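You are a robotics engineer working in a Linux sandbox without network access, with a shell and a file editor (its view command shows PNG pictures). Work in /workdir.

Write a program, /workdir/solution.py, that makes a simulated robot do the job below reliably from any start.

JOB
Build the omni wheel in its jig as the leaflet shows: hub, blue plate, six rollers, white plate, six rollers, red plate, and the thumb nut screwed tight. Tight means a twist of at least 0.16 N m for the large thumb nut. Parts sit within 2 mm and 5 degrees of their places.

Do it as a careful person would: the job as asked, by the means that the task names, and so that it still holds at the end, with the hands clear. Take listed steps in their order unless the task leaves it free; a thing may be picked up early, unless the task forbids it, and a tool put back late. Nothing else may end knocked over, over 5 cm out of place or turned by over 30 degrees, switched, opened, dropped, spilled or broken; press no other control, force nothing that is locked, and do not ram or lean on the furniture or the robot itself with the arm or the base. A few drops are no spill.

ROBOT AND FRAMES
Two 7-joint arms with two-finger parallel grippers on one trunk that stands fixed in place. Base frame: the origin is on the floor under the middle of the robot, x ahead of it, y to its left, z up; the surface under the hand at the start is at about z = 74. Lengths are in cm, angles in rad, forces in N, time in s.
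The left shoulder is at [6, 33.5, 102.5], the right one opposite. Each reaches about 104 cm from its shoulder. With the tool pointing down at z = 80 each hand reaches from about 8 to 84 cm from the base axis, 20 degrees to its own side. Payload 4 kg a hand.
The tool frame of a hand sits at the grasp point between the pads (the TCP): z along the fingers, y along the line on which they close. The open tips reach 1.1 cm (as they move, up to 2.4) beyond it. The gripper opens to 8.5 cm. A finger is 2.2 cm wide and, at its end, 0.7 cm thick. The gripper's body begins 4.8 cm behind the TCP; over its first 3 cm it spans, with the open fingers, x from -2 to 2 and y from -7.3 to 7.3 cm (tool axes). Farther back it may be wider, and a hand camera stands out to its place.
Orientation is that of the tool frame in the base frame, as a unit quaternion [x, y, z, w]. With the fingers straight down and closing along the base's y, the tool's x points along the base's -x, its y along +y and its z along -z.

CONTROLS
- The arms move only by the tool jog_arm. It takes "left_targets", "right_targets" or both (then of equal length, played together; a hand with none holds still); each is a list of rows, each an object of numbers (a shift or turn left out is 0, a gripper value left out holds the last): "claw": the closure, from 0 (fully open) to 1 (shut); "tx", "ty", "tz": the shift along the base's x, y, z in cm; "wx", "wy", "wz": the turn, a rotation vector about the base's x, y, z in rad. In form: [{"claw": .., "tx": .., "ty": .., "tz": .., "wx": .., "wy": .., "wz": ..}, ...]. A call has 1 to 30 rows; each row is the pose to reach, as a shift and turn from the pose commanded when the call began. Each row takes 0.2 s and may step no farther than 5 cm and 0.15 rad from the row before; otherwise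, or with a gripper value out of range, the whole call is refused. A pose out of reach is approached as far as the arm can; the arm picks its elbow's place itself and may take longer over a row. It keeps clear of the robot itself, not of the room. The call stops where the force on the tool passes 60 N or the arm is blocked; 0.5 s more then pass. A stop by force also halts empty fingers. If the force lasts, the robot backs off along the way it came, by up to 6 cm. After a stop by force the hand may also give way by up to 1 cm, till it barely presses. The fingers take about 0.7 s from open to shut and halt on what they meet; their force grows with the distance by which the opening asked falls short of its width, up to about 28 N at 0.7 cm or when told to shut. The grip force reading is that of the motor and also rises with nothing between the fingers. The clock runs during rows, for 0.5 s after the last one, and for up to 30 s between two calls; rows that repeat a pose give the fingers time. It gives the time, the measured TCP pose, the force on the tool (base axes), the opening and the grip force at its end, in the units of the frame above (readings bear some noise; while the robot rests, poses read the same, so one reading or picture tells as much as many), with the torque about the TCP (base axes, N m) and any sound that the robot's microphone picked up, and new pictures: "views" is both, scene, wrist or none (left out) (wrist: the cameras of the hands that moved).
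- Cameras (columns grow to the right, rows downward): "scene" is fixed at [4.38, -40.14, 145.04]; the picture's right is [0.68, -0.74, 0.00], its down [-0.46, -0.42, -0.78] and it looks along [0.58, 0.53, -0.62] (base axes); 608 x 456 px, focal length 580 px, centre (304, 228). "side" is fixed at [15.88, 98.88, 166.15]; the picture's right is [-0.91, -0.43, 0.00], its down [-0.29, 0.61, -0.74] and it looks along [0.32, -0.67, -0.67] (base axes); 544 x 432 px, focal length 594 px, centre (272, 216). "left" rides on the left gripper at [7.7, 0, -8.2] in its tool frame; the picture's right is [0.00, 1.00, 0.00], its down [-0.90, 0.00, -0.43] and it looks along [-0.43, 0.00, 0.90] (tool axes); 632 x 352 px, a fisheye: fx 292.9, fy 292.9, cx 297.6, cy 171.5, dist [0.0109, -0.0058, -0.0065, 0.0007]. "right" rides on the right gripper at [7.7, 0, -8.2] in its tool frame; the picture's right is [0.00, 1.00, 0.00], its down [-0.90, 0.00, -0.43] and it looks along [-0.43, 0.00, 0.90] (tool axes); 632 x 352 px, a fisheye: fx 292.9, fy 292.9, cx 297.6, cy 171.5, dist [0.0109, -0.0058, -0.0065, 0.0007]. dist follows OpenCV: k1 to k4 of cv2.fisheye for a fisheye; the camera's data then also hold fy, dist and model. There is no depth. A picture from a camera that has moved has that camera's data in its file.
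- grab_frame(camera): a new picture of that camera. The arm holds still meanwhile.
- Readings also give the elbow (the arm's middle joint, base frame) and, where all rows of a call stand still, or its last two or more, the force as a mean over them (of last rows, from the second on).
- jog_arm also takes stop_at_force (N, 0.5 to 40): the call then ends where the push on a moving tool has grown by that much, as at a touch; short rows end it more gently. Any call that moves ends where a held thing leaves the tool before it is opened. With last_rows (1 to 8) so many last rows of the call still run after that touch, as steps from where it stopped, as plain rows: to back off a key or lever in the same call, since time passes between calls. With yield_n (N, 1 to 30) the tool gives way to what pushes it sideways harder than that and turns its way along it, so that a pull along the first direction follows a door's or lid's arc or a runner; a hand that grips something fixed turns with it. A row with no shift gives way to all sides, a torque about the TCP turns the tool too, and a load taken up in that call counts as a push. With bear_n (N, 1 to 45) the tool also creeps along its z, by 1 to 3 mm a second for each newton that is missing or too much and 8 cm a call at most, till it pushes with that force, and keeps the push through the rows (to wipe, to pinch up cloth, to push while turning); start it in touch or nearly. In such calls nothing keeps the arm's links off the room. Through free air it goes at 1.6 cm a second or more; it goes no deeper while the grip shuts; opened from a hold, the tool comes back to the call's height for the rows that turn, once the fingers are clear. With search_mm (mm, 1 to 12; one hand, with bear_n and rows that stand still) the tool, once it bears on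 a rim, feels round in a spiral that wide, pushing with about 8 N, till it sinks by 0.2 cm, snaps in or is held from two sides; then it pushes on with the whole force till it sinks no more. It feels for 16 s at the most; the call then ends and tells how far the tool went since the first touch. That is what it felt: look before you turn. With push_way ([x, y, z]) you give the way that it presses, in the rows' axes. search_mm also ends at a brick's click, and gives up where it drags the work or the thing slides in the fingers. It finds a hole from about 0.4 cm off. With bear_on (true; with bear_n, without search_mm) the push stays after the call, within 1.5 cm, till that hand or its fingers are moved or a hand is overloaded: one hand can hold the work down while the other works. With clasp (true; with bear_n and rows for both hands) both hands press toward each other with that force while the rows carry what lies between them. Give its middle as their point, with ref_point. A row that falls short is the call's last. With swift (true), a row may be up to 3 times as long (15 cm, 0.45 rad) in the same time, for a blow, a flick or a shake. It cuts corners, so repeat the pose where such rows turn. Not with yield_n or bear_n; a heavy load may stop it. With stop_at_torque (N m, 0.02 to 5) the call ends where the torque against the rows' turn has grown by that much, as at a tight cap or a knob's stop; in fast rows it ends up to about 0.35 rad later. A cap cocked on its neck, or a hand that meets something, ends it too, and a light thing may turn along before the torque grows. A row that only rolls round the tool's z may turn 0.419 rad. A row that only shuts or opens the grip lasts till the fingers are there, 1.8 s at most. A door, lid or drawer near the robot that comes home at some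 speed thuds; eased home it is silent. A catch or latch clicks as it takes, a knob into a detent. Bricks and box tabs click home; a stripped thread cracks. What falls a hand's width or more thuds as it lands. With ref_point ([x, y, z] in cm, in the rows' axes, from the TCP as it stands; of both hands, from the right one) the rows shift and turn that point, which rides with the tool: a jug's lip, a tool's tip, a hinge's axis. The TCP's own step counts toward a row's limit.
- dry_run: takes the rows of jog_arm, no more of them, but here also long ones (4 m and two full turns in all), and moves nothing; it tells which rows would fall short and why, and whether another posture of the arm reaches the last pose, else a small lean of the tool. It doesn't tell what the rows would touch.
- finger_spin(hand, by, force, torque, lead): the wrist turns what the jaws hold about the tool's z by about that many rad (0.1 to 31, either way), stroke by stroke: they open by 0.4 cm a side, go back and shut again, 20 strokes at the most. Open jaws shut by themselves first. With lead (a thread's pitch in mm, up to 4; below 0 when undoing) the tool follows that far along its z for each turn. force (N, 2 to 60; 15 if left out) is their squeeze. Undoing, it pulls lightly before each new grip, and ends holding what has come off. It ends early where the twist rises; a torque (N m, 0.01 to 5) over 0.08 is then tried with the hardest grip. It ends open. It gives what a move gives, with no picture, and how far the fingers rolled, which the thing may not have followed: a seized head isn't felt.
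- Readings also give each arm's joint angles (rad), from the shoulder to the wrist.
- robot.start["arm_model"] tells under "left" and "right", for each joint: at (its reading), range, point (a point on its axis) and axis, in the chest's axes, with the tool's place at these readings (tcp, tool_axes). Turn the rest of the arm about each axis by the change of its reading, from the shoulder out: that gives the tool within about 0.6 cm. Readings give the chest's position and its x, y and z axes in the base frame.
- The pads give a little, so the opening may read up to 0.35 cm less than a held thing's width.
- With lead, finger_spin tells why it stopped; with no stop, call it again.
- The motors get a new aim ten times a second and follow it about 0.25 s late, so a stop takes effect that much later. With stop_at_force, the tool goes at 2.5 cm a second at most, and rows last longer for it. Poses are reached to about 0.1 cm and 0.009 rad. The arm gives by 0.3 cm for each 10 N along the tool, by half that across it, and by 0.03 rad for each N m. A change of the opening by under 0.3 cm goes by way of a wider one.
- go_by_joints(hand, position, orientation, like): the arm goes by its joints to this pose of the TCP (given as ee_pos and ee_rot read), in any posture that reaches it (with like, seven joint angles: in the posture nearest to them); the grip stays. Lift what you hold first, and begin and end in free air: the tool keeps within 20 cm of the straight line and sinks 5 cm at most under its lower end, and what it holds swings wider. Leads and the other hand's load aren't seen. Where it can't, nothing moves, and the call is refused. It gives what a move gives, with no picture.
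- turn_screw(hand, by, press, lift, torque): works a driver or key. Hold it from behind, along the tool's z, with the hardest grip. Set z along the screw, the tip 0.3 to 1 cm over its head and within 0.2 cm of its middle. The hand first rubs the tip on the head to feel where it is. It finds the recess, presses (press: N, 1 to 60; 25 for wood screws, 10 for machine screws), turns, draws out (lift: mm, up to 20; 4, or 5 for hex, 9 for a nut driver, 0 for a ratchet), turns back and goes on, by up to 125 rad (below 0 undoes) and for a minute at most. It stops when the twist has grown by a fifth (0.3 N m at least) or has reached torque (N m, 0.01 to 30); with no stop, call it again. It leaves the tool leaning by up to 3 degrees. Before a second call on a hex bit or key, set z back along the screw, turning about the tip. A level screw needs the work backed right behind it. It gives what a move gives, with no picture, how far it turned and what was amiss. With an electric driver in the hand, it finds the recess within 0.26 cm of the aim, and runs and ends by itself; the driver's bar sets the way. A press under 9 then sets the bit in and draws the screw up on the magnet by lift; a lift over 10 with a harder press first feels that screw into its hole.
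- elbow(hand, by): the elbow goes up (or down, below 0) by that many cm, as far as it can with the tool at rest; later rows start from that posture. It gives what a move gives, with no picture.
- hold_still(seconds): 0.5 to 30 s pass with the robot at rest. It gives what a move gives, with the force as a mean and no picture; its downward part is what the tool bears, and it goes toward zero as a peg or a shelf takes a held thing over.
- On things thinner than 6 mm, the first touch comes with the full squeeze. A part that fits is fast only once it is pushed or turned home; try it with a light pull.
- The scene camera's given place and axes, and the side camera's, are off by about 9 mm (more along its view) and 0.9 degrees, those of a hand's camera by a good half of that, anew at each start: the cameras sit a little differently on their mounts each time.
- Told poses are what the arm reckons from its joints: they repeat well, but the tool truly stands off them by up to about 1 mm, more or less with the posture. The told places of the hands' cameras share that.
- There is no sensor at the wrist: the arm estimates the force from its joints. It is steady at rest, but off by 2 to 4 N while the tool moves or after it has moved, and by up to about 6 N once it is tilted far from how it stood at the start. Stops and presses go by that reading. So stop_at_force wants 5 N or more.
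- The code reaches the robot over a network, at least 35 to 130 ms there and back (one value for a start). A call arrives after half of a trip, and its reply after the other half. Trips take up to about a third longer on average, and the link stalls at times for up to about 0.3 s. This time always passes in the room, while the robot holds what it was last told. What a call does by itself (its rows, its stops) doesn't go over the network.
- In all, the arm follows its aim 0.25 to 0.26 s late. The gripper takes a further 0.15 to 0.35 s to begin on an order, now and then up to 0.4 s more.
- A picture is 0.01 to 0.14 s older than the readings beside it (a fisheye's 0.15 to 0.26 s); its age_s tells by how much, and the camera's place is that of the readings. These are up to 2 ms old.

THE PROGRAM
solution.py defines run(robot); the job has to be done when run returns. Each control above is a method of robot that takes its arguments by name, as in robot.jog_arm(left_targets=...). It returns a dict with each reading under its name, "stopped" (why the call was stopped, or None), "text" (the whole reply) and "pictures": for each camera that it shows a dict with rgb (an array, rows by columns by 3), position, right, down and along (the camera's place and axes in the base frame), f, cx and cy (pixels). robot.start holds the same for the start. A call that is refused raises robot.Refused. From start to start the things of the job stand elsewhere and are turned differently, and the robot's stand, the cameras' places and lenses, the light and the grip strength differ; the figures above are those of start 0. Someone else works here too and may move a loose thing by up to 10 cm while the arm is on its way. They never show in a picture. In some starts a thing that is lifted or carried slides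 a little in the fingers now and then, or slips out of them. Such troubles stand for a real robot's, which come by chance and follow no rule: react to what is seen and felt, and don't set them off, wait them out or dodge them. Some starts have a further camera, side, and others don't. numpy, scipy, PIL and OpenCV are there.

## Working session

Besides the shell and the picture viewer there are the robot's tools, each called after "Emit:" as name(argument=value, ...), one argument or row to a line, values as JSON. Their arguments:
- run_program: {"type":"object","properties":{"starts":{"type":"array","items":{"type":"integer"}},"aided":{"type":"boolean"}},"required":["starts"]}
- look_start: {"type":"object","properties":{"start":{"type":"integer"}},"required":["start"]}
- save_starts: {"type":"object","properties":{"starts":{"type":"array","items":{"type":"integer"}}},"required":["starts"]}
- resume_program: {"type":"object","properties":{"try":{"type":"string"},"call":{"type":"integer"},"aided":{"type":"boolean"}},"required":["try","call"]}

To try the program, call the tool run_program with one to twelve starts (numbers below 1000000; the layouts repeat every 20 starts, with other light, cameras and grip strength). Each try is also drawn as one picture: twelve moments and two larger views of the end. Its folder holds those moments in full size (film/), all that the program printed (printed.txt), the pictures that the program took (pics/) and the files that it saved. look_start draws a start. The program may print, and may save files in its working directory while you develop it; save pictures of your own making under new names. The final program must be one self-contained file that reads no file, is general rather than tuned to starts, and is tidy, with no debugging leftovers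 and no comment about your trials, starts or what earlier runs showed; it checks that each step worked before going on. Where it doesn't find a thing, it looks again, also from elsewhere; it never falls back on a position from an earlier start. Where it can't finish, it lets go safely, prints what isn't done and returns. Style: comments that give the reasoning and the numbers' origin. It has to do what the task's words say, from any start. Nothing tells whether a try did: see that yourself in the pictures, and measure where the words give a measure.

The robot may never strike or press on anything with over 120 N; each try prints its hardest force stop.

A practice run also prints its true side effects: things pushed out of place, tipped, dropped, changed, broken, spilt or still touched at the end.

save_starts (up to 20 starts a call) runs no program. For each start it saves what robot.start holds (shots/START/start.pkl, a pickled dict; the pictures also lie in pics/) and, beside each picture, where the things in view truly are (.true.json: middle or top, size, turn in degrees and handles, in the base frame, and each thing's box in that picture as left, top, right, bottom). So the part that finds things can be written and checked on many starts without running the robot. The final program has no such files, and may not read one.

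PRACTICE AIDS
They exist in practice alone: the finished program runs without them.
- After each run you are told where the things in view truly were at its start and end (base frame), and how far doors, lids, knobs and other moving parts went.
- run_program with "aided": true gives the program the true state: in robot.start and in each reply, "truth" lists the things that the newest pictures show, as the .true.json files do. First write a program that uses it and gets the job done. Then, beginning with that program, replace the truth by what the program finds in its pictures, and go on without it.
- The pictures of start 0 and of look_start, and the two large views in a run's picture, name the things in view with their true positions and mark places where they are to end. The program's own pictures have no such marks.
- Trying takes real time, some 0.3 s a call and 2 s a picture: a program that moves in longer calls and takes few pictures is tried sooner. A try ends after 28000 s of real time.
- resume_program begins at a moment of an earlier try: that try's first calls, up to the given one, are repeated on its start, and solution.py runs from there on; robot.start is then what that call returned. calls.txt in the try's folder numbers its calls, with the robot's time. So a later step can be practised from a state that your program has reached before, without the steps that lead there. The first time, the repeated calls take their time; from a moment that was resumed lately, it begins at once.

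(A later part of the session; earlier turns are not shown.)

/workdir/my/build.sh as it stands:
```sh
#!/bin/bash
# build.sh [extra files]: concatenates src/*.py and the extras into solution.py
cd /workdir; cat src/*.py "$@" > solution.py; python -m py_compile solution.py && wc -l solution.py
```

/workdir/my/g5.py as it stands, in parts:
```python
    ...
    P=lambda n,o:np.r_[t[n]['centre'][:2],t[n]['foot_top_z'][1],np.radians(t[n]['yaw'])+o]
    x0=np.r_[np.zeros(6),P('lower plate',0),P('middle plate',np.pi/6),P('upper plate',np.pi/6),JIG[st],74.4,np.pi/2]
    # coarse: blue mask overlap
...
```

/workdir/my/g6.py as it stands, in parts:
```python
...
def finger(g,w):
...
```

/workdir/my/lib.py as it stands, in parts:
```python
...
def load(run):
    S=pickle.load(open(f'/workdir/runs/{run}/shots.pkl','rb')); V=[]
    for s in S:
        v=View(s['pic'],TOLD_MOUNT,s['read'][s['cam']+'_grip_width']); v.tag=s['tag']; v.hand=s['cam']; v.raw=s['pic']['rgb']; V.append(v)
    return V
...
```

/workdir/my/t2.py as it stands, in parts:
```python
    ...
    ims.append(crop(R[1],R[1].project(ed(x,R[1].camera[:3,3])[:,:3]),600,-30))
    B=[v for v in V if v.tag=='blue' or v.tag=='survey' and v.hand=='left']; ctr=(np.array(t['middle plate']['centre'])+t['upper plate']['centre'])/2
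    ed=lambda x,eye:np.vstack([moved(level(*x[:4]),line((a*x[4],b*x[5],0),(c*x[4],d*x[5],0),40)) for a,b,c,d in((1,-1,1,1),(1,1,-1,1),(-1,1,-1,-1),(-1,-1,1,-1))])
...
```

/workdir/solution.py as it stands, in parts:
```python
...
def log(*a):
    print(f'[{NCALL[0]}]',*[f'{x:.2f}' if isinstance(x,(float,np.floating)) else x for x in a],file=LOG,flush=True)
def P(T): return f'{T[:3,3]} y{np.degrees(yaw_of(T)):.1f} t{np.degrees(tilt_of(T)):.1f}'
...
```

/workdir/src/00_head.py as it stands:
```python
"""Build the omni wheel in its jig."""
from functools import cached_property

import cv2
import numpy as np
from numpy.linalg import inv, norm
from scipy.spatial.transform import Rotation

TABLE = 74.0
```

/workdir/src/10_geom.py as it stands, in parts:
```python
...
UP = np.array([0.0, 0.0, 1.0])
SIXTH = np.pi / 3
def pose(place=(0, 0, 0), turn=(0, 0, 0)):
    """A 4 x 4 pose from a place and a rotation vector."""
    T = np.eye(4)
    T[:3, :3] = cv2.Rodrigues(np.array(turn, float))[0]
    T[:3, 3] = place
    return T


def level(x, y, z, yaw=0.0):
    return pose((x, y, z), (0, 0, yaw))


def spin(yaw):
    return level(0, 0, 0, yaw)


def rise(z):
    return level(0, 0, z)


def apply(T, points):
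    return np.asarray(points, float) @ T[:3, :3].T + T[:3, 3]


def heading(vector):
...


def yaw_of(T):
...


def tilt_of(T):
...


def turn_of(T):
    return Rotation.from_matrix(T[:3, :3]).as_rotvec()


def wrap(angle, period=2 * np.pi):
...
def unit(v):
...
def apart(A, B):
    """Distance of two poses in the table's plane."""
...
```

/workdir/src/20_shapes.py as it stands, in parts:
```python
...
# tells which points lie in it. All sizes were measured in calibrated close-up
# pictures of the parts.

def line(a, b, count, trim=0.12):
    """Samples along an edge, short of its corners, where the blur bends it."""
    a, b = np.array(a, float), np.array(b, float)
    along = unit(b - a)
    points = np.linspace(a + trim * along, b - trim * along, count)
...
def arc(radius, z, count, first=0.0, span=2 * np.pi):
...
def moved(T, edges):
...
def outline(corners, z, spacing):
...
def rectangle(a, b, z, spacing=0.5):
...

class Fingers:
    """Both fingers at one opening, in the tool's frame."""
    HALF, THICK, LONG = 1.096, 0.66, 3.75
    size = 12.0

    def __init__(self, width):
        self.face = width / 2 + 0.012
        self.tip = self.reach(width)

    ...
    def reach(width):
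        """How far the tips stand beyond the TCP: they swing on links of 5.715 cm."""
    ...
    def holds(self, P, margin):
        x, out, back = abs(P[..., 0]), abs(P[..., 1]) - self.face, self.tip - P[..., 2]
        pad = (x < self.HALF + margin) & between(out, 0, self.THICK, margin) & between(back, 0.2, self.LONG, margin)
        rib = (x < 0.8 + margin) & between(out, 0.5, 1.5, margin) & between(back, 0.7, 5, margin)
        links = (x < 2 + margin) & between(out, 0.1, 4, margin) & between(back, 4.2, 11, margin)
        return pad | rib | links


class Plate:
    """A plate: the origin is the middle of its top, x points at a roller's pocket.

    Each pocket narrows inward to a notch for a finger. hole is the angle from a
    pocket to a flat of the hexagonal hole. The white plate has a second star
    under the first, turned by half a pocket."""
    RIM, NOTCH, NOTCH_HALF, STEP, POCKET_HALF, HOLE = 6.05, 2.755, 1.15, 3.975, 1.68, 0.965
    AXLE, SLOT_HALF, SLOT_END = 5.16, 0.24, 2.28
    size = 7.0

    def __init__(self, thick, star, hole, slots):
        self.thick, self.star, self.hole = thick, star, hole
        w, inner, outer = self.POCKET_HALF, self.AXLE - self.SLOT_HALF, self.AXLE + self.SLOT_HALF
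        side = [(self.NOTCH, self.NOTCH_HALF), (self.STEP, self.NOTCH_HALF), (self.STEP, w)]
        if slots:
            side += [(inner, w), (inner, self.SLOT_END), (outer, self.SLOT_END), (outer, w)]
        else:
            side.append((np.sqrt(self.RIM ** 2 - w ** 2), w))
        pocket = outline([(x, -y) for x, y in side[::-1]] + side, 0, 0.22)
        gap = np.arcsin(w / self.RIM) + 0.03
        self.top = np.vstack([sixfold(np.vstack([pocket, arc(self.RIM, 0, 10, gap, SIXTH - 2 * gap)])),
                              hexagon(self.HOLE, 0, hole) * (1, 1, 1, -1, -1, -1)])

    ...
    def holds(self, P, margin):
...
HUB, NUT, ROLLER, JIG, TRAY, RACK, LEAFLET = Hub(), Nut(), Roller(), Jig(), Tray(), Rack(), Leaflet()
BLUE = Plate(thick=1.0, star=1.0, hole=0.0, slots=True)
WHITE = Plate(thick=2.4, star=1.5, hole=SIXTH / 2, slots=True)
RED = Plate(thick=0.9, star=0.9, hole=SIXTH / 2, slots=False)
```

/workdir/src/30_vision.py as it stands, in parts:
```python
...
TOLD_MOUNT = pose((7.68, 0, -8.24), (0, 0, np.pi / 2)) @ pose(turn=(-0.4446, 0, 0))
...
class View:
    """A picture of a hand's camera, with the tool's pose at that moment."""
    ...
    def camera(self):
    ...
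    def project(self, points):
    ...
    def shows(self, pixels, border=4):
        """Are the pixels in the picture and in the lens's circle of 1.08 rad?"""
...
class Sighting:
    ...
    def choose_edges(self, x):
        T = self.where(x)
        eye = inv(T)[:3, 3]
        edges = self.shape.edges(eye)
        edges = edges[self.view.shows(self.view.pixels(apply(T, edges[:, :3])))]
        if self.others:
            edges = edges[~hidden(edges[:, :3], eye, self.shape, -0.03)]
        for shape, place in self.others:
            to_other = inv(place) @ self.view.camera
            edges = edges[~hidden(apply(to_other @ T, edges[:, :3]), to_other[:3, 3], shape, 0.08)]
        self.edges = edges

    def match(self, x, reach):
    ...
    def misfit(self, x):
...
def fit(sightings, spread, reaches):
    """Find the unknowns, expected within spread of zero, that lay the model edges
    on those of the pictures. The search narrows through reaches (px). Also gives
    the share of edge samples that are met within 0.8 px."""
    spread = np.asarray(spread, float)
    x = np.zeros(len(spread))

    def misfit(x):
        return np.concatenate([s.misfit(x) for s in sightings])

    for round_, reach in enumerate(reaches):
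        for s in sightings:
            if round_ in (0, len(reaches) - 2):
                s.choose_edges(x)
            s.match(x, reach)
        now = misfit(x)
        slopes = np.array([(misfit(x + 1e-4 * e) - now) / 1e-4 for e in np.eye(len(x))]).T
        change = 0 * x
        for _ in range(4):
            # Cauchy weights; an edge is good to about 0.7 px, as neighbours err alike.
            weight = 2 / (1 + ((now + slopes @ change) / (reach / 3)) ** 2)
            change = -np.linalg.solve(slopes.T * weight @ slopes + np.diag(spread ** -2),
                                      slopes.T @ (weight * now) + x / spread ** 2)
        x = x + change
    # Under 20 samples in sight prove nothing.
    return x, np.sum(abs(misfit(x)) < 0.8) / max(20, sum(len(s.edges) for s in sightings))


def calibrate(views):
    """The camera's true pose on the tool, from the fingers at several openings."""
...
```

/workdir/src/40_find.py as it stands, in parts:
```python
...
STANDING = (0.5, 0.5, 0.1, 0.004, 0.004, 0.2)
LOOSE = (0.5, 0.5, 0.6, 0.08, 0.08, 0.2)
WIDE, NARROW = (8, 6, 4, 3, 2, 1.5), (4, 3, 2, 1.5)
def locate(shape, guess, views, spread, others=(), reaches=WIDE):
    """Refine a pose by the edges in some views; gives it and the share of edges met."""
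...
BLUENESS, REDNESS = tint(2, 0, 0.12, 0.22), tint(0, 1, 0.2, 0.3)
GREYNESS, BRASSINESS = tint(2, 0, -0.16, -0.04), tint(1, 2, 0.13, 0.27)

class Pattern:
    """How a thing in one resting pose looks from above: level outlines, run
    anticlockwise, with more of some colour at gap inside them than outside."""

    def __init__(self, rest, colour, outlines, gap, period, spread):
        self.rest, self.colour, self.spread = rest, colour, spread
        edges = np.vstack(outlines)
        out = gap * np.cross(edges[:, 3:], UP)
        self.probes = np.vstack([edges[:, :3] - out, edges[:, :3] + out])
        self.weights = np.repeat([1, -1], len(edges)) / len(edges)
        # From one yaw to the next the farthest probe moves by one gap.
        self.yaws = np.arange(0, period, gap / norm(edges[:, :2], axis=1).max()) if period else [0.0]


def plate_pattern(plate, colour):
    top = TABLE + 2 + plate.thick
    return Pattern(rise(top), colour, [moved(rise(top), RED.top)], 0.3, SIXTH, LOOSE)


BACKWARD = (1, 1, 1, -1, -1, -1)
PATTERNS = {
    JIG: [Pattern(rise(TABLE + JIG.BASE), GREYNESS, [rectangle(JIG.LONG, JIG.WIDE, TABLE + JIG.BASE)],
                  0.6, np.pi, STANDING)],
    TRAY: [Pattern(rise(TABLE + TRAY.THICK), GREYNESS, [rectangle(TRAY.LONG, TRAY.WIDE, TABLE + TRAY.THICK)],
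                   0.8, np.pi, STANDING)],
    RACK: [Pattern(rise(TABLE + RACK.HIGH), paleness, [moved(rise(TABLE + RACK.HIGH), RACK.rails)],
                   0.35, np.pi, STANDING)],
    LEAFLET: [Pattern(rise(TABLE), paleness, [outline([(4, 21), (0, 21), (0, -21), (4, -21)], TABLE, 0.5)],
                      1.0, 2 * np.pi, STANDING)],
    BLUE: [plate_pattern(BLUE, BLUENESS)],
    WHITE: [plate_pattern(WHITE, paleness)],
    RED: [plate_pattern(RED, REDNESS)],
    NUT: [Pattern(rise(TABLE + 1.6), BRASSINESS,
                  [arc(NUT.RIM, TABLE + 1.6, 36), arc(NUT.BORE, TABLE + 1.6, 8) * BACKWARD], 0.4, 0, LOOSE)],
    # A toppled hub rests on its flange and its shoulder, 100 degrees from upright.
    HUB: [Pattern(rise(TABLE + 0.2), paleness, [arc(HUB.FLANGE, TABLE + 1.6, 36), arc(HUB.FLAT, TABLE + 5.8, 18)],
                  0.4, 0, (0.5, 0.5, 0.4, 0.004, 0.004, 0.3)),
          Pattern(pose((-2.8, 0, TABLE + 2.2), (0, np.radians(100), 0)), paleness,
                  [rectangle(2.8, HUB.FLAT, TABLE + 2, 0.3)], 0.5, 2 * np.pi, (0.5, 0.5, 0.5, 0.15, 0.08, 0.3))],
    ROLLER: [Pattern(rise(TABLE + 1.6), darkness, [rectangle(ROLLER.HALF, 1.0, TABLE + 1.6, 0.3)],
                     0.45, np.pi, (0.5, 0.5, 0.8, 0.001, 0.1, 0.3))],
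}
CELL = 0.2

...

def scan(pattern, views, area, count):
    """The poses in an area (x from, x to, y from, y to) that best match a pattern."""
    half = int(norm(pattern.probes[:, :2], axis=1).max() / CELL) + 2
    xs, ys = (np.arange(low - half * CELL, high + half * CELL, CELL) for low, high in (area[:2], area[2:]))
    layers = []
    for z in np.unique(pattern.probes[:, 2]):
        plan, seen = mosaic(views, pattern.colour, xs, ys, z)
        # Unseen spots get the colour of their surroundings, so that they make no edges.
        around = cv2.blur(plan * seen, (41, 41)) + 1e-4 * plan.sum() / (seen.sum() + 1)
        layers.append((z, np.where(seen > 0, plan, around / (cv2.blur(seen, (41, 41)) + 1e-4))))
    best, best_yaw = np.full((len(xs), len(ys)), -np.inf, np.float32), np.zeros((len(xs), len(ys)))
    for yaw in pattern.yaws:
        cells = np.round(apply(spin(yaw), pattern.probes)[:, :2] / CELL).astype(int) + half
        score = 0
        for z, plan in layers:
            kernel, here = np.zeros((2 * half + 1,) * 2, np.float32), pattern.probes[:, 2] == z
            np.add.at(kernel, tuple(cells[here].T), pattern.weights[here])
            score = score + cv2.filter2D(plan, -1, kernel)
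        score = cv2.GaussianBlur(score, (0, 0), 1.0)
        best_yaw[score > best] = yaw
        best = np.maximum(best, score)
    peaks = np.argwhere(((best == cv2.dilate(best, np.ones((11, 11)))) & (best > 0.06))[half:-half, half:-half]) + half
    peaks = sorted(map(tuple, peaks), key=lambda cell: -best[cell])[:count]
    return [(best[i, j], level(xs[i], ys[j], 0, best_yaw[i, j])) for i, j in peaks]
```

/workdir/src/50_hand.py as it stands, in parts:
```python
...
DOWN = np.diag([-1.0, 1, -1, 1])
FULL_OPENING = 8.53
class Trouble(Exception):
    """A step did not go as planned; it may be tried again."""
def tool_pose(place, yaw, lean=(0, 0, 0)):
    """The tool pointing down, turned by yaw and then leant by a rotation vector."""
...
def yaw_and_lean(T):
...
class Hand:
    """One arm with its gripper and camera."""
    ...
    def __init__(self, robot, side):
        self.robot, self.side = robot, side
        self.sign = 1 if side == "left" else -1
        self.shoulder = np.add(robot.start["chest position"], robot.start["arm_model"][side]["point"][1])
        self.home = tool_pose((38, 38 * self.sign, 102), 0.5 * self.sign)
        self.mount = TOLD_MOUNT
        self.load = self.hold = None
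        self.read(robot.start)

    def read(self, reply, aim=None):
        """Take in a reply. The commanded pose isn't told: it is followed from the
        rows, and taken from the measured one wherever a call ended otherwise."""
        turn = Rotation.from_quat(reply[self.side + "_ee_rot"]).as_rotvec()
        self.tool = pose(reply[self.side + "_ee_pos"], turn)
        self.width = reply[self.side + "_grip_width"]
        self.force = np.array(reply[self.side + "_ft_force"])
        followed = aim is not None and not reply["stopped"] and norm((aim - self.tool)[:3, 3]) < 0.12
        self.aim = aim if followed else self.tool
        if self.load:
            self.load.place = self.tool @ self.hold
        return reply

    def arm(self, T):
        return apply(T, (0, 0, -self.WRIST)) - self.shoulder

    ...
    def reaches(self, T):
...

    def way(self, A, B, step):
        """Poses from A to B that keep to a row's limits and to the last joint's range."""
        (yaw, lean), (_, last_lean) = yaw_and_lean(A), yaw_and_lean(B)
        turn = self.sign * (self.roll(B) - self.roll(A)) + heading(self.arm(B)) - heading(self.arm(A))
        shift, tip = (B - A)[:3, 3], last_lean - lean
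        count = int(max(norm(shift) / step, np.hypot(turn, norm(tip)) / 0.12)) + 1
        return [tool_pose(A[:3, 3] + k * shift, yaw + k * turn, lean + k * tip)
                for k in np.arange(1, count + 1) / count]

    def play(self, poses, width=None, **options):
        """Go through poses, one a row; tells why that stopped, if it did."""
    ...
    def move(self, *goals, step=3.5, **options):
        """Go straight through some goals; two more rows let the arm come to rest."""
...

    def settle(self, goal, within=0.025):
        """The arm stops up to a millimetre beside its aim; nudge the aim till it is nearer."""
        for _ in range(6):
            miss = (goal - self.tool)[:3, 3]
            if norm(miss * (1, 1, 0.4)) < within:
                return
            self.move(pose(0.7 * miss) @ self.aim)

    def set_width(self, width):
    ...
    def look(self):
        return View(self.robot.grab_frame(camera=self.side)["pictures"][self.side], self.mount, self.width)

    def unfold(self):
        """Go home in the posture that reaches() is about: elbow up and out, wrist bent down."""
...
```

View /workdir/my/a.png

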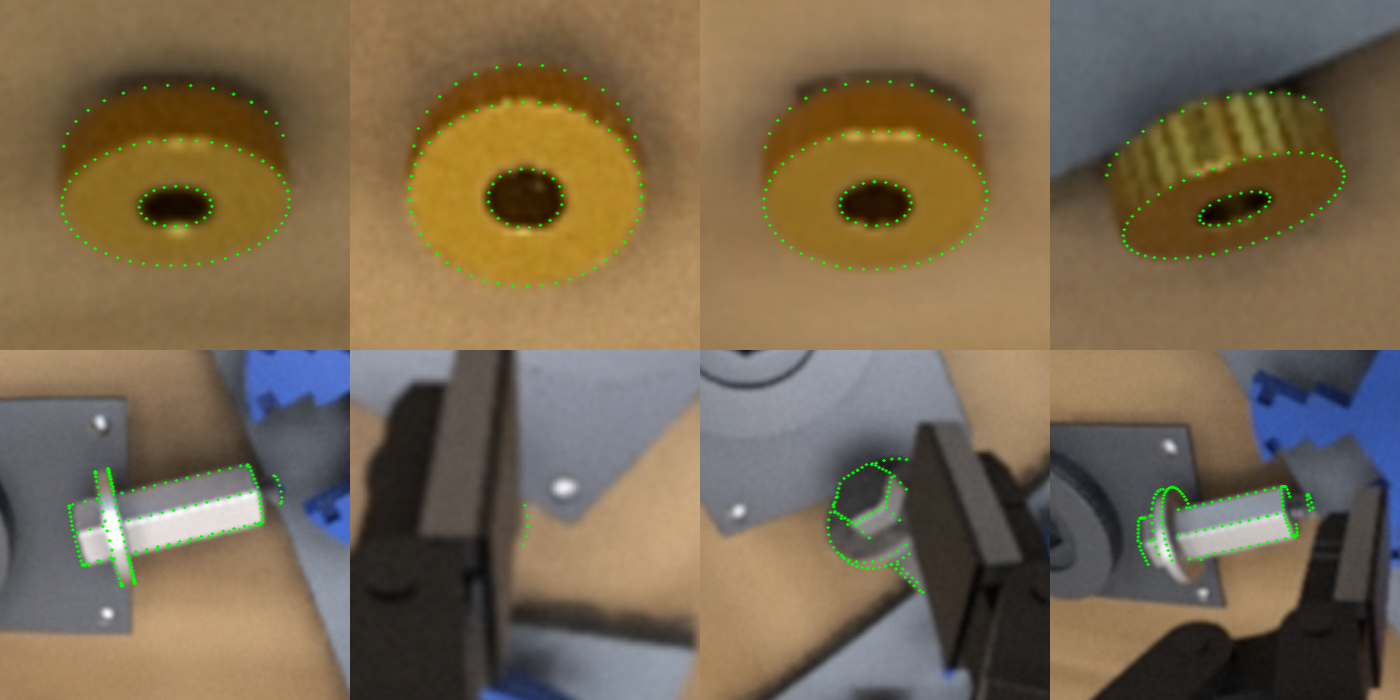

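```bash
cd /workdir && python - <<'E'
p='/workdir/src/40_find.py'; s=open(p).read()
a=s.index('class Pattern:'); b=s.index('CELL = 0.2')
s=s[:a]+'''class Pattern:
    """How a resting thing looks from above: level outlines, run anticlockwise,
    with more of some colour at gap inside them than outside. rests are the
    poses that look like this, spread is how well a match tells them."""

    def __init__(self, rests, colour, outlines, gap, period, spread):
        self.rests, self.colour, self.spread = rests, colour, spread
        edges = np.vstack(outlines)
        out = gap * np.cross(edges[:, 3:], UP)
        self.probes = np.vstack([edges[:, :3] - out, edges[:, :3] + out])
        self.weights = np.repeat([1, -1], len(edges)) / len(edges)
        # From one yaw to the next the farthest probe moves by one gap.
        self.yaws = np.arange(0, period, gap / norm(edges[:, :2], axis=1).max()) if period else [0.0]


def flat_pattern(z, colour, edges, gap, period, spread=STANDING):
    rest = rise(TABLE + z)
    return [Pattern([rest], colour, [moved(rest, edges)], gap, period, spread)]


PATTERNS = {
    JIG: flat_pattern(JIG.BASE, GREYNESS, rectangle(JIG.LONG, JIG.WIDE, 0), 0.6, np.pi),
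    TRAY: flat_pattern(TRAY.THICK, GREYNESS, rectangle(TRAY.LONG, TRAY.WIDE, 0), 0.8, np.pi),
    RACK: flat_pattern(RACK.HIGH, paleness, RACK.rails, 0.35, np.pi),
    LEAFLET: flat_pattern(0, paleness, outline([(4, 21), (0, 21), (0, -21), (4, -21)], 0, 0.5), 1.0, 2 * np.pi),
    # The tray's stands hold the plates 2 cm over the table.
    BLUE: flat_pattern(2 + BLUE.thick, BLUENESS, RED.top, 0.3, SIXTH, LOOSE),
    WHITE: flat_pattern(2 + WHITE.thick, paleness, RED.top, 0.3, SIXTH, LOOSE),
    RED: flat_pattern(2 + RED.thick, REDNESS, RED.top, 0.3, SIXTH, LOOSE),
    # The nut lies flat or leans on an edge.
    NUT: [Pattern([rise(TABLE + 2)] + [level(0, 0, TABLE + 1.6, k * SIXTH) @ pitch(0.6) @ rise(0.4) for k in range(6)],
                  BRASSINESS, [arc(NUT.RIM, TABLE + 1.6, 36), arc(NUT.BORE, TABLE + 1.6, 8) * BACKWARD],
                  0.4, 0, (0.5, 0.5, 0.6, 0.15, 0.15, 0.001))],
    # A toppled hub rests on its flange and its shoulder, 100 degrees from upright.
    HUB: [Pattern([level(0, 0, TABLE + 0.2, k * SIXTH / 3) for k in range(3)], paleness,
                  [arc(HUB.FLANGE, TABLE + 1.6, 36), arc(HUB.FLAT, TABLE + 5.8, 18)],
                  0.4, 0, (0.5, 0.5, 0.4, 0.02, 0.02, 0.3)),
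          Pattern([spin(end) @ level(-2.8, 0, TABLE + 2.2) @ pitch(np.radians(100)) @ spin(roll)
                   for end in (0, np.pi) for roll in (0, SIXTH / 2)], paleness,
                  [rectangle(2.8, HUB.FLAT, TABLE + 2, 0.3)], 0.5, np.pi, (0.5, 0.5, 0.5, 0.15, 0.08, 0.3))],
    ROLLER: flat_pattern(1.6, darkness, rectangle(ROLLER.HALF, 1.0, 0, 0.3), 0.45, np.pi,
                         (0.5, 0.5, 0.8, 0.001, 0.1, 0.3)),
}
'''+s[b:]
s=s.replace('''def scan(pattern, views, area, count):
    """The poses in an area (x from, x to, y from, y to) that best match a pattern."""''','''def scan(pattern, views, area, lift=0.0):
    """The level poses in an area (x from, x to, y from, y to) that match a pattern, the best first."""''')
s=s.replace("pattern.colour, xs, ys, z)\n","pattern.colour, xs, ys, z + lift)\n")
s=s.replace('''    peaks = sorted(map(tuple, peaks), key=lambda cell: -best[cell])[:count]
    return [(best[i, j], level(xs[i], ys[j], 0, best_yaw[i, j])) for i, j in peaks]''','''    peaks = sorted(map(tuple, peaks), key=lambda cell: -best[cell])
    return [(best[i, j], level(xs[i], ys[j], lift, best_yaw[i, j])) for i, j in peaks]''')
open(p,'w').write(s)

p='/workdir/src/10_geom.py'; s=open(p).read()
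s=s.replace('''def rise(z):''','''def pitch(angle):
    return pose(turn=(0, angle, 0))


def rise(z):''')
s=s.replace('''def turn_of(T):''','''def levelled(T):
    return level(*T[:3, 3], yaw_of(T))


def turn_of(T):''')
open(p,'w').write(s)

p='/workdir/src/20_shapes.py'; s=open(p).read()
s=s.replace("* (1, 1, 1, -1, -1, -1)","* BACKWARD").replace('''# pictures of the parts.

''','''# pictures of the parts.

BACKWARD = (1, 1, 1, -1, -1, -1)


''')
s=s.replace('''class Fingers:''','''def lattice(xs, ys, zs):
    return np.stack(np.meshgrid(xs, ys, zs), axis=-1).reshape(-1, 3)


@cache
def body(shape):
    """Points throughout a part."""
    steps = np.linspace(-shape.size, shape.size, 19)
    points = lattice(steps, steps, steps)
    return points[shape.holds(points, 0.05)]


class Fingers:''')
s=s.replace('''        return pad | rib | links
''','''        return pad | rib | links

    def envelope(self):
        """Points on what may bump: pads, ribs, links, palm, camera, the box opposite it, wrist."""
        sides = np.array([[1], [-1]])
        return np.vstack([
            lattice((-self.HALF, 0, self.HALF), sides * (self.face + np.array([0, self.THICK])),
                    self.tip - np.array([0, 0.7, 1.5, 2.5, 3.7])),
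            lattice((-0.7, 0.7), sides * (self.face + 1.4), self.tip - np.array([2.5, 4])),
            lattice((-1.5, 1.5), sides * (self.face + np.array([1, 3])), self.tip - np.array([5.2, 7])),
            lattice((-2, 0, 2), (-3, -1, 1, 3), -4.8),
            lattice((6.5, 8.4, 10.3), (-2, 0, 2), (-7.7, -10, -12)),
            lattice((-3.5, -6), (-2, 0, 2), (-8, -12)),
            lattice(8.5, (-4.5, 0, 4.5), (-14, -17)),
            *(arc(4.5, z, 8)[:, :3] for z in (-9, -14, -20, -26, -32))])
''')
open(p,'w').write(s)

p='/workdir/src/00_head.py'; s=open(p).read()
s=s.replace("import cached_property","import cache, cached_property"); open(p,'w').write(s)

p='/workdir/src/30_vision.py'; s=open(p).read()
s=s.replace('''        for shape, place in self.others:
            to_other''','''        self.in_view = len(edges)
        for shape, place in self.others:
            to_other''')
s=s.replace('''    # Under 20 samples in sight prove nothing.
    return x, np.sum(abs(misfit(x)) < 0.8) / max(20, sum(len(s.edges) for s in sightings))''','''    # A few samples of a thing that is mostly hidden prove nothing.
    due = sum(max(len(s.edges), 0.4 * s.in_view) for s in sightings)
    return x, np.sum(abs(misfit(x)) < 0.8) / max(20, due)''')
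open(p,'w').write(s)

p='/workdir/src/50_hand.py'; s=open(p).read()
s=s.replace('''            if norm(miss * (1, 1, 0.4)) < within:
                return
            self.move(pose(0.7 * miss) @ self.aim)
''','''            if norm(miss * (1, 1, 0.4)) < 0.03:
                break
            self.play([pose(0.6 * miss) @ self.aim])
        self.aim = goal
''').replace("def settle(self, goal, within=0.025):","def settle(self, goal):")
s=s.replace('''    def way(self''','''    def lined_up(self, T):
        """Is the tool turned like T, and over it or behind it?"""
        off = inv(self.aim) @ T
        return np.trace(off) > 3.96 and min(apart(self.aim, T), norm(off[:2, 3])) < 1.2 and off[2, 3] < 8

    def way(self''')
open(p,'w').write(s)
E
cat > src/60_bench.py <<'E'
# -------------------------------------------------------------- the bench

# A true fit meets 60 to 100 % of the edge samples, one on clutter under half.
MET = 0.5
# The part of the table that the hands can reach: x from, x to, y from, y to.
WHOLE_TABLE = (18, 100, -55, 60)


class Thing:
    """place is where a thing was last known, also while it is lost."""

    def __init__(self, name, shape):
        self.name, self.shape, self.place = name, shape, None
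        self.lost, self.racked, self.seated = True, False, False

    @property
    def middle(self):
        return apply(self.place, body(self.shape).mean(axis=0))


class Bench:
    """What is known of the things on the table."""

    def __init__(self):
        self.leaflet, self.jig = Thing("leaflet", LEAFLET), Thing("jig", JIG)
        self.tray, self.rack = Thing("tray", TRAY), Thing("rack", RACK)
        self.hub, self.nut = Thing("hub", HUB), Thing("thumb nut", NUT)
        self.plates = [Thing("blue plate", BLUE), Thing("white plate", WHITE), Thing("red plate", RED)]
        self.rollers = [Thing(f"roller {k + 1}", ROLLER) for k in range(12)]
        blue, white, red = self.plates
        self.parts = [self.hub, blue, *self.rollers[:6], white, *self.rollers[6:], red, self.nut]
        self.things = [self.leaflet, self.jig, self.tray, self.rack, *self.parts]

    def known(self, but):
        return [thing for thing in self.things if not thing.lost and thing not in but]

    def covers(self, points, margin, but=()):
        """Does a known thing come within a margin of any of the points?"""
        for thing in self.known(but):
            near = points[norm(points - thing.place[:3, 3], axis=1) < thing.shape.size + margin]
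            if len(near) and thing.shape.holds(apply(inv(thing.place), near), margin).any():
                return True
        return False

    def measure(self, thing, views, guesses, spread, reaches=WIDE):
        """The best fit from several guesses, and its share of edges met."""
        others = [(other.shape, other.place) for other in self.known([thing, self.tray])
                  if apart(other.place, guesses[0]) < other.shape.size + thing.shape.size + 4]
        best = guesses[0], 0
        for guess in guesses:
            best = max(best, locate(thing.shape, guess, views, spread, others, reaches), key=lambda found: found[1])
            if best[1] > 0.85:
                break
        return best

    def update(self, thing, place, share):
        """Take over a fit if it is good. Under 3 degrees, a tilt is the fit's own error."""
        if share > MET:
            thing.place, thing.lost = levelled(place) if tilt_of(place) < 0.05 else place, False
        return share > MET

    def refine(self, thing, views):
        """Find a part again within a centimetre of where it is expected."""
        turns = (0, SIXTH / 3, -SIXTH / 3) if thing is self.hub else (0,)
        guesses = [level(x, y, 0) @ thing.place @ spin(turn)
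                   for x, y in ((0, 0), (0.5, 0), (-0.5, 0), (0, 0.5), (0, -0.5)) for turn in turns]
        # The rack's rails fix a roller's height and tilt, which one picture tells badly.
        spread = (0.5, 0.5, 0.02, 0.001, 0.005, 0.05) if thing.racked else FREE[thing.shape]
        return self.update(thing, *self.measure(thing, views, guesses, spread))

    def spot(self, thing, views, area, lifts=(0,)):
        """Find a thing anywhere in an area: by its colour first, then by its edges."""
        matches = []
        for pattern in PATTERNS[thing.shape]:
            middle = apply(pattern.rests[0], body(thing.shape).mean(axis=0, keepdims=True))
            for lift in lifts:
                peaks = ((score, T) for score, T in scan(pattern, views, area, lift)
                         if not self.covers(apply(T, middle), 0, [thing]))
                for score, T in islice(peaks, 4):
                    seeing = [view for view in views if view.shows(view.project(apply(T, middle)), 15).all()]
                    seeing.sort(key=lambda view: norm(view.camera[:3, 3] - apply(T, middle)))
                    place, share = self.measure(thing, seeing[:3] or views, [T @ rest for rest in pattern.rests],
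                                                pattern.spread)
                    matches.append((share + score, place, share))
        return bool(matches) and self.update(thing, *max(matches, key=lambda match: match[0])[1:])

    def fill_rack(self):
        for roller, slot in zip(self.rollers, RACK.slots):
            roller.place = level(*self.rack.place[:2, 3], TABLE + RACK.HIGH, yaw_of(self.rack.place)) @ slot
            roller.lost, roller.racked = False, True

    def top_plate(self):
        return next((plate for plate in self.plates[::-1] if plate.seated), None)

    def twist(self):
        """How far the wheel stands turned against the jig, within the hexagons' play."""
        plate = self.top_plate()
        return wrap(yaw_of(plate.place) + plate.shape.hole - yaw_of(self.jig.place), SIXTH) if plate else 0.0

    def base_of(self, part):
        """The thing that tells where a part belongs."""
        return self.top_plate() if part.shape in (ROLLER, NUT) else self.jig

    def seats(self, part):
        """The free places for a part in the wheel; the nut's is on top of the stud."""
        base = levelled(self.base_of(part).place) @ rise(HANDLING[part.shape].height)
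        if part.shape is ROLLER:
            pockets = [base @ spin(k * SIXTH) @ level(Plate.AXLE, 0, 0, np.pi / 2) for k in range(6)]
            taken = [roller.place for roller in self.rollers if roller.seated and roller is not part]
            return [T for T in pockets if all(norm((T - other)[:3, 3]) > 2 for other in taken)]
        return [base @ spin(self.twist() - part.shape.hole) if part in self.plates else base]

    def free_spot(self, part):
        """A bare spot of the table before the jig, where both hands can grip a part anew."""
        spots = lattice(np.arange(-24, 1, 3), np.arange(-30, 31, 3), 0)
        spots = spots[np.argsort(norm(spots - (-15, 0, 0), axis=1))] + (*self.jig.place[:2, 3], TABLE + 1)
        for margin in (8, 5, 2):
            for spot in spots:
                if not self.covers(spot[None], norm(body(part.shape)[:, :2], axis=1).max() + margin, [part]):
                    return level(*spot[:2], TABLE)
        raise Trouble("there is no free spot on the table")


E
cat > src/55_handling.py <<'E'
# -------------------------------------------------- how parts are handled

@dataclass
class Handling:
    width: float        # between the pads
    opening: float      # of the fingers on the way to the part
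    pinch: float        # height of the pinched spot in the part's frame
    depths: tuple       # how far the tips may pass that spot, the better one first
    twins: list         # turns that leave the part as it is
    leans: tuple        # of the tool about the line on which it closes
    seat_lean: float    # the most that the tool may lean when it puts the part in
    height: float       # of the part's origin over that of its base in the wheel
    lead: float         # how far over its seat the part meets the first rim
    stand: float        # of the part's origin over the table


def turns(count):
    return [spin(2 * np.pi * k / count) for k in range(count)]


def either_way(*angles):
    return (0, *(side * angle for angle in angles for side in (1, -1)))


def plate_handling(plate, height):
    """Plates are held in two opposite notches, which are 1 mm wider than a finger.
    The tips stay above the plate's underside. The hub's shoulder is 5.6 cm over the jig."""
    return Handling(2 * Plate.NOTCH, 8.4, 0.0, (0.85,), turns(6), either_way(0.05, 0.1), 0.2,
                    height, 5.6 + plate.thick - height, plate.thick)


HANDLING = {
    HUB: Handling(1.9, 4.6, 4.2, (1.6,), turns(6), either_way(0.1, 0.2, 0.35, 0.5), 0.4, 0.1, 0.9, 0.0),
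    BLUE: plate_handling(BLUE, 2.4),
    WHITE: plate_handling(WHITE, 4.8),
    RED: plate_handling(RED, 5.7),
    # A roller is held by the very tips, so that it enters its pocket ahead of the fingers.
    ROLLER: Handling(2.15, 3.4, 0.0, (0.35,),
                     [end @ pose(turn=(roll, 0, 0)) for roll in either_way(0.1, 0.2, 0.5) for end in turns(2)],
                     either_way(0.1, 0.2, 0.4), 0.3, -0.3, 1.15, ROLLER.BELLY),
    NUT: Handling(3.15, 5.2, -0.45, (0.45, 0.15), turns(12), either_way(0.1, 0.2, 0.35, 0.5, 0.7), 0.08,
                  0.8 + NUT.HIGH, 0.0, NUT.HIGH),
}
# How freely a loose part's pose is fitted; a round part's own turn can't be seen.
FREE = {HUB: (0.5, 0.5, 0.5, 0.05, 0.05, 0.3), BLUE: LOOSE, WHITE: LOOSE, RED: LOOSE,
        ROLLER: (0.5, 0.5, 0.6, 0.001, 0.1, 0.2), NUT: (0.5, 0.5, 0.6, 0.15, 0.15, 0.001)}


def toppled(part):
    return part.shape is HUB and tilt_of(part.place) > 0.8


def ways_to_hold(part):
    """Each way is a price, the part's pose in the tool's frame and the tool poses that take it so."""
    how = HANDLING[part.shape]
    twins = [part.place @ spin(heading(part.place[2]) * (part.shape is NUT)) @ twin for twin in how.twins]
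    pinches, leans, depths = [rise(how.pinch)], how.leans, how.depths
    if toppled(part):
        # From the side, clear of the flange. Setting it upright takes a turn of 100
        # degrees, which is shared between the lean at the grip and that at the release.
        twins = [part.place @ spin(heading(part.place[2]))]
        pinches = [rise(3.5) @ pitch(np.pi / 2) @ end for end in turns(2)]
        leans, depths = either_way(0.2, 0.45, 0.7, 0.85), (0.45,)
    for lean, pinch, depth in product(leans, pinches, depths):
        grip = pinch @ pitch(lean) @ rise(Fingers.reach(how.width) - depth) @ DOWN
        yield 3 * (depth != depths[0]), inv(grip), [twin @ grip for twin in twins]


E
cat > src/70_job.py <<'E'
# ---------------------------------------------------------------- the job

# From this far behind a grip the camera sees the part 15 cm away, at 0.5 mm a pixel.
HOVER = 4.0


class Job:
    def __init__(self, robot):
        self.robot, self.bench = robot, Bench()
        self.hands = [Hand(robot, "right"), Hand(robot, "left")]
        self.hand = self.hands[0]
        self.tight = False

    # ---- planning

    def cheapest(self, hand, poses, widths, but=(), limit=np.inf):
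        """The price and the best of some tool poses: in reach, upright, with room
        around the gripper and little turning. What the tool is lined up with is kept."""
        def effort(T):
            lean = tilt_of(T @ DOWN)
            turning = abs(hand.roll(T) - hand.roll(hand.aim))
            return 2 * (lean > 0.04) + 10 * lean + 0.3 * turning + 3 * (not hand.lined_up(T))

        envelope = np.vstack([Fingers(width).envelope() for width in widths])
        best = np.inf, None
        for price, T in sorted(((effort(T), T) for T in poses if hand.reaches(T)), key=first):
            if price >= min(best[0], limit):
                break
            points = apply(T, envelope)
            if points[:, 2].min() > TABLE + 0.1:
                crowding = next((extra for margin, extra in ((0, np.inf), (0.3, 4), (0.8, 1.5), (1.5, 0.5))
                                 if self.bench.covers(points, margin, but)), 0)
                best = min(best, (price + crowding, T), key=first)
        return best

    def plan_seat(self, hand, part, hold):
        how = HANDLING[part.shape]
        goals = [seat @ twin @ inv(hold) for seat in self.bench.seats(part) for twin in how.twins]
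        goals = [T for T in goals if tilt_of(T @ DOWN) < how.seat_lean]
        if part.shape is NUT:
            # Amid the last joint's range there is room for the first turn on the thread.
            goals = [T for T in goals if abs(hand.roll(T) - np.pi) < 0.35]
        wheel = [self.bench.jig, *(plate for plate in self.bench.plates if plate.seated)]
        return self.cheapest(hand, goals, [how.width + 0.3], [part, *wheel])

    def plan_rest(self, hand, part, hold):
        """A way to set a part down for a better grip: upright or, at a price, as it lies."""
        how, spot = HANDLING[part.shape], self.bench.free_spot(part)
        rests = [(0, rise(how.stand))]
        if toppled(part):
            rests.append((30, level(-3, 0, 2.05) @ pitch(np.radians(100)) @ spin(np.pi - heading(part.place[2]))))
        plans = []
        for extra, rest in rests:
            price, goal = self.cheapest(hand, [spot @ turn @ rest @ inv(hold) for turn in turns(12)],
                                        [how.width, how.opening], [part])
            plans.append((price + extra, goal))
        return min(plans, key=first)

    def plan_grip(self, part, for_seat):
        """The hand and its pose for a grip with which the part can also be put down."""
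        how, best = HANDLING[part.shape], (np.inf, None, None)
        for (extra, hold, grips), hand in product(ways_to_hold(part), self.hands):
            extra += 0.1 * norm(part.middle - hand.shoulder) + (hand is not self.hand)
            price, grip = self.cheapest(hand, grips, [how.width, how.opening], [part], best[0] - extra - 3)
            price += extra
            if for_seat and price < best[0]:
                best = min(best, (price + self.plan_seat(hand, part, hold)[0], hand, grip), key=first)
            if price + 15 < best[0]:
                best = min(best, (price + 15 + self.plan_rest(hand, part, hold)[0], hand, grip), key=first)
        if best[1] is None:
            raise Trouble("no hand can get at it")
        return best[1:]

    # ---- moving and looking about

    def use(self, hand):
        """One hand works at a time; the other waits at its side of the table."""
        if hand is not self.hand:
            self.travel(self.hand.home)
            self.hand = hand

    def travel(self, goal, width=None):
        """Up, across and down, no higher than needed, so that a part that slips doesn't fall far."""
        hand = self.hand
        points = np.vstack([Fingers(hand.width).envelope(), Fingers(width or hand.width).envelope()])
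        if hand.load:
            points = np.vstack([points, apply(hand.hold, body(hand.load.shape))])
        for z in np.arange(min(hand.aim[2, 3], goal[2, 3], TABLE + 20), TABLE + 22, 0.5):
            up, over = (rise(max(z - T[2, 3], 0)) @ T for T in (hand.aim, goal))
            swept = np.vstack([apply(T, points) for T in hand.way(up, over, 1.5)])
            if swept[:, 2].min() > TABLE + 1 and not self.bench.covers(swept, 1.2, [hand.load]):
                break
        pace = 2.5 if hand.load else 4.0
        poses = hand.way(hand.aim, up, 1.5) + hand.way(up, over, pace) + hand.way(over, goal, 1.2)
        stopped = hand.play(poses + [goal] * 2, width)
        if stopped:
            raise Trouble(stopped)

    def survey(self, roll):
        """Pictures of the whole table. The fingers show at several openings, which calibrates the cameras."""
        views = []
        for hand, spots in zip(self.hands, (((38, -38), (58, -28), (44, -12)), ((38, 38), (62, 36), (62, 8), (38, 5)))):
            self.use(hand)
            own = []
            for (x, y), width in zip(spots, (FULL_OPENING, 6.0, 3.0, FULL_OPENING)):
                place = np.array([x, y, TABLE + 28])
                self.travel(tool_pose(place, heading(place - hand.shoulder) + hand.sign * roll), width)
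                own.append(hand.look())
            if hand.mount_share < 0.8:
                hand.mount, hand.mount_share = max((hand.mount, hand.mount_share), calibrate(own), key=second)
            for view in own:
                view.mount = hand.mount
            views += own
        return views

    def find_all(self):
        bench = self.bench
        for hand in self.hands:
            hand.unfold()
        wanted = [bench.leaflet, bench.jig, bench.rack, *bench.plates, bench.tray, bench.nut, bench.hub]
        for roll in (0.4, 1.5, 5.2):
            views = self.survey(roll)
            wanted = [thing for thing in wanted if not bench.spot(thing, views, WHOLE_TABLE)]
            if not wanted:
                break
        if bench.jig.lost:
            raise Trouble("the jig was not found")
        if not bench.rack.lost:
            bench.fill_rack()

    def look_around(self, point):
        """Pictures of a spot from three sides, from 16 cm over the table."""
        self.use(min(self.hands, key=lambda hand: norm(point - hand.shoulder) + 15 * (hand is not self.hand)))
        hand, views = self.hand, []
        out = unit((point - hand.shoulder) * (1, 1, 0))
        place = np.r_[point[:2], TABLE + 18] - out * max(0, norm((point - hand.shoulder)[:2]) - 66)
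        for roll in sorted((0.3, 2.4, 4.5), reverse=bool(hand.roll(hand.aim) > 2.4)):
            poses = [tool_pose(place - back * out, heading(out) + hand.sign * roll) for back in (0, 4, 8, 12)]
            goal = self.cheapest(hand, poses, [FULL_OPENING])[1]
            if goal is not None:
                self.travel(goal, FULL_OPENING)
                views.append(hand.look())
        return views

    def search(self, part):
        """Look for a lost part around its last place, then on the whole table; it may lie on other things."""
        lifts = (-2, 0, 2, 4) if part in self.bench.plates else (0, 2.5, 5)
        if part.place is not None:
            x, y, _ = part.middle
            if self.bench.spot(part, self.look_around(part.middle), (x - 16, x + 16, y - 16, y + 16), lifts):
                return
        for roll in (0.4, 2.8):
            if self.bench.spot(part, self.survey(roll), WHOLE_TABLE, lifts):
                return
        raise Trouble("it was not found")

    # ---- taking a part

    def sight(self, part, for_seat):
        """Bring a hand over a part and find it afresh, for it may have been moved. Gives the grip."""
        seen = False
        for _ in range(6):
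            if part.lost:
                self.search(part)
            hand, grip = self.plan_grip(part, for_seat)
            if seen and hand is self.hand and hand.lined_up(grip):
                return grip
            self.use(hand)
            opening, views = HANDLING[part.shape].opening, []
            if not part.racked:
                # A second picture, from the side, tells the height.
                sides = [grip @ pose((x, y, -HOVER - 3)) for x in (0, 4) for y in (7, -7)]
                side = self.cheapest(hand, sides, [opening])[1]
                if side is not None:
                    self.travel(side, opening)
                    views.append(hand.look())
            self.travel(grip @ rise(-HOVER), opening)
            seen = self.bench.refine(part, [hand.look(), *views])
            if not seen:
                part.lost, part.racked = True, False
        raise Trouble("it does not stay where it is seen")

    def grasp(self, part, grip):
        """Go down to a grip and shut; if the width isn't the part's, open and come back."""
        hand, how = self.hand, HANDLING[part.shape]
        hover, opening = hand.aim, hand.width
        if not hand.move(grip @ rise(-2.5), grip, step=0.45, stop_at_force=7):
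            if part in self.bench.plates:
                hand.settle(grip)
            hand.set_width(0)
            if abs(hand.width - how.width) < 0.35:
                return
            hand.set_width(opening)
        hand.move(hover, step=1.5)
        raise Trouble("the grip missed")

    def pick(self, part, for_seat=True):
        grip = self.sight(part, for_seat)
        self.grasp(part, grip)
        hand = self.hand
        # The pads centre the part between them; the other ways it stays where it was.
        hand.hold = pose((inv(hand.tool) @ grip)[:3, 3] * (1, 0, 1)) @ inv(grip) @ part.place
        hand.load, part.racked = part, False

    # ---- putting it in

    def release(self, opening):
        hand = self.hand
        hand.load = None
        hand.set_width(opening)
        hand.move(hand.aim @ rise(-HOVER), step=1.0)

    def set_aside(self):
        hand, part = self.hand, self.hand.load
        goal = self.plan_rest(hand, part, hand.hold)[1]
        if goal is None:
            raise Trouble("it can't be set down")
        self.travel(rise(1.2) @ goal)
        hand.move(rise(-0.6) @ goal, step=0.15, stop_at_force=6)
        self.release(HANDLING[part.shape].opening)

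    def look_at_load(self):
        """One picture tells how the part sits in the fingers and where its base is;
        errors of the camera's pose cancel between the two."""
        hand, part, bench = self.hand, self.hand.load, self.bench
        views = [hand.look()]
        tool = views[0].tool
        guesses = [tool @ level(x, 0, 0) @ hand.hold for x in either_way(0.3, 0.6)]
        place, share = bench.measure(part, views, guesses, HELD[part.shape], NARROW)
        if share > MET:
            hand.hold, part.place = inv(tool) @ place, place
        base = bench.base_of(part)
        bench.update(base, *bench.measure(base, views, [base.place], (0.2, 0.2, 0.03, 0.002, 0.002, 0.05)))
        return share > MET

    def insert(self, goal):
        """Lower the part into its seat. Tells whether it got past the rim."""
        hand, part = self.hand, self.hand.load
        lead = HANDLING[part.shape].lead
        entry = rise(lead + 0.2) @ goal
        if hand.move(entry, step=0.4, stop_at_force=7):
            return False
        hand.settle(entry)
        if part.shape is ROLLER:
            # The tips stop on the plate, with the barrel in its pocket and the pins just over their slots.
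            tips = apply(goal, Fingers(hand.width).envelope())[:, 2].min()
            hand.move(rise(self.bench.top_plate().place[2, 3] - tips) @ goal, step=0.1, stop_at_force=6)
            return (hand.tool - goal)[2, 3] < lead - 0.15
        if part.shape is NUT:
            hand.move(rise(-0.3) @ goal, step=0.08, stop_at_force=6)
            # The first turn is about the nut's own axis, wherever it sits in the fingers.
            nut = hand.aim @ hand.hold
            hand.play([nut @ level(0, 0, -0.12 * k, -2.2 * k) @ inv(hand.hold) for k in np.linspace(0.05, 1, 20)])
            return True
        for _ in range(3):
            if (hand.tool - goal)[2, 3] > lead - 0.3:
                stopped = hand.move(rise(lead - 0.45) @ goal, step=0.08, stop_at_force=6)
            if (hand.tool - goal)[2, 3] < lead - 0.3:
                stopped = hand.move(rise(-0.1) @ goal, step=0.25, stop_at_force=8)
            if (hand.tool - goal)[2, 3] < 0.15:
                break
            # The hexagons have 0.3 mm of play, less than the arm's error: feel for the way in.
            hand.play([hand.aim] * 3, bear_n=10, search_mm=2.5, push_way=[0, 0, -1])
            goal = level(*(hand.tool - goal)[:2, 3], 0) @ goal
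        return (hand.tool - goal)[2, 3] < lead - 0.3

    def check(self, part, views):
        """Does the part show in a seat? The bounds are what one picture can tell apart."""
        bench = self.bench
        base = bench.base_of(part)
        bench.update(base, *bench.measure(base, views, [base.place], (0.2, 0.2, 0.03, 0.002, 0.002, 0.05)))
        seat = min((seat @ twin for seat in bench.seats(part) for twin in HANDLING[part.shape].twins[:2 if part.shape is ROLLER else 12]),
                   key=lambda T: norm(T - part.place))
        place, share = bench.measure(part, views, [seat, part.place], SEATED[part.shape], NARROW)
        off = inv(seat) @ place
        part.seated = share > MET and norm(off[:3, 3]) < 0.3 and norm(turn_of(off)) < 0.1
        part.lost = not bench.update(part, place, share)
        return part.seated

    def seat(self):
        """Put the held part in the wheel, or aside if this grip doesn't allow that."""
        hand, part = self.hand, self.hand.load
        how, seen = HANDLING[part.shape], False
        for _ in range(6):
            goal = self.plan_seat(hand, part, hand.hold)[1]
            if goal is None:
                break
            if seen and hand.lined_up(goal) and self.insert(goal):
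                self.release(hand.width + 0.8)
                if not self.check(part, [hand.look()]):
                    raise Trouble("it does not show in its seat")
                return
            self.travel(rise(how.lead + 1.3) @ goal)
            seen = self.look_at_load()
        self.set_aside()

    # ---- the nut

    def tighten(self):
        """Screw the nut down till it twice stands a twist well over the 0.16 N m asked for."""
        hand, bench, nut = self.hand, self.bench, self.bench.nut
        plate, proofs = bench.top_plate(), 0
        for _ in range(8):
            # The tips reach the disc's underside. The thread measures 1.5 mm a turn.
            place = nut.place[:3, 3] + (Fingers.reach(2 * NUT.RIM) - NUT.DISC) * UP
            grip = tool_pose(place, yaw_and_lean(hand.aim)[0])
            hand.move(grip, step=0.45, stop_at_force=7)
            reply = hand.read(self.robot.finger_spin(hand=hand.side, by=12, lead=1.5, torque=0.22))
            views = [hand.look()]
            bench.refine(plate, views)
            if not bench.refine(nut, views):
                nut.seated, nut.lost = False, True
                raise Trouble("it left the stud")
            down = (nut.place - plate.place)[2, 3] < NUT.HIGH + 0.2
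            proofs += down and "rose to the torque" in (reply["stopped"] or "")
            if proofs == 2:
                self.tight = True
                hand.move(hand.aim @ rise(-HOVER), step=1.0)
                return
        raise Trouble("it does not get tight")

    # ---- the whole

    def step(self):
        bench = self.bench
        part = next((part for part in bench.parts if not part.seated), None)
        if part is None:
            self.tighten()
        elif part is not bench.nut and not bench.nut.lost and apart(bench.nut.place, bench.jig.place) < 9.5:
            # The wheel, 6.3 cm in radius, and the fingers around it would cover the nut.
            self.pick(bench.nut, for_seat=False)
            self.set_aside()
        else:
            if not self.hand.load:
                self.pick(part)
            self.seat()

    def build(self):
        self.find_all()
        # 17 parts and the tightening, and as many steps again for new grips and mishaps.
        for _ in range(36):
            try:
                self.step()
            except (Trouble, self.robot.Refused) as trouble:
                print(f"{self.undone()[0]}: {trouble}")
            if self.tight:
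                return

    def undone(self):
        return [part.name for part in self.bench.parts if not part.seated] + ["tightening"] * (not self.tight)


def run(robot):
    job = Job(robot)
    try:
        job.build()
        if job.hand.load:
            job.set_aside()
        job.travel(job.hand.home)
    except (Trouble, robot.Refused) as trouble:
        print(trouble)
    print("Not done: " + ", ".join(job.undone()) if job.undone() else "The wheel is built and its nut is tight.")
E
python - <<'E'
p='/workdir/src/00_head.py'; s=open(p).read()
s=s.replace("from functools import cache, cached_property","from dataclasses import dataclass\nfrom functools import cache, cached_property\nfrom itertools import islice, product\nfrom operator import itemgetter")
s=s.replace("TABLE = 74.0\n","TABLE = 74.0\nfirst, second = itemgetter(0), itemgetter(1)\n"); open(p,'w').write(s)
p='/workdir/src/55_handling.py'; s=open(p).read()
s=s.replace('''

def toppled''','''HELD = {HUB: (0.2, 0.2, 0.05, 0.01, 0.01, 0.001), BLUE: LOOSE, WHITE: LOOSE, RED: LOOSE,
        ROLLER: (0.2, 0.03, 0.03, 0.001, 0.01, 0.01), NUT: (0.2, 0.2, 0.05, 0.02, 0.02, 0.001)}
SEATED = {HUB: (0.1, 0.1, 0.3, 0.02, 0.02, 0.01), BLUE: LOOSE, WHITE: LOOSE, RED: LOOSE,
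          ROLLER: (0.1, 0.2, 0.05, 0.001, 0.02, 0.05), NUT: FREE[NUT]}


def toppled''',1); open(p,'w').write(s)
p='/workdir/src/50_hand.py'; s=open(p).read()
s=s.replace("self.mount = TOLD_MOUNT","self.mount, self.mount_share = TOLD_MOUNT, 0.0")
s=s.replace('''        if self.load:
            self.load.place = self.tool @ self.hold
''','''        if self.load:
            self.load.place = self.tool @ self.hold
            if self.width < HANDLING[self.load.shape].width - 0.6:
                self.load.lost, self.load = True, None
                raise Trouble("it slipped out of the fingers")
''')
open(p,'w').write(s)
E
cat > my/dev.py <<'E'

# ---- development only
import pickle, time
np.set_printoptions(suppress=True, precision=2, linewidth=200)
LOG=open('log.txt','w'); SHOTS=[]; NCALL=[0]; TRUTH={}; JOB=[]; NOW=[0]
def log(*a):
    _print(f'[{NCALL[0]}]',*[f'{x:.2f}' if isinstance(x,(float,np.floating)) else x for x in a],file=LOG,flush=True)
import builtins; _print=builtins.print
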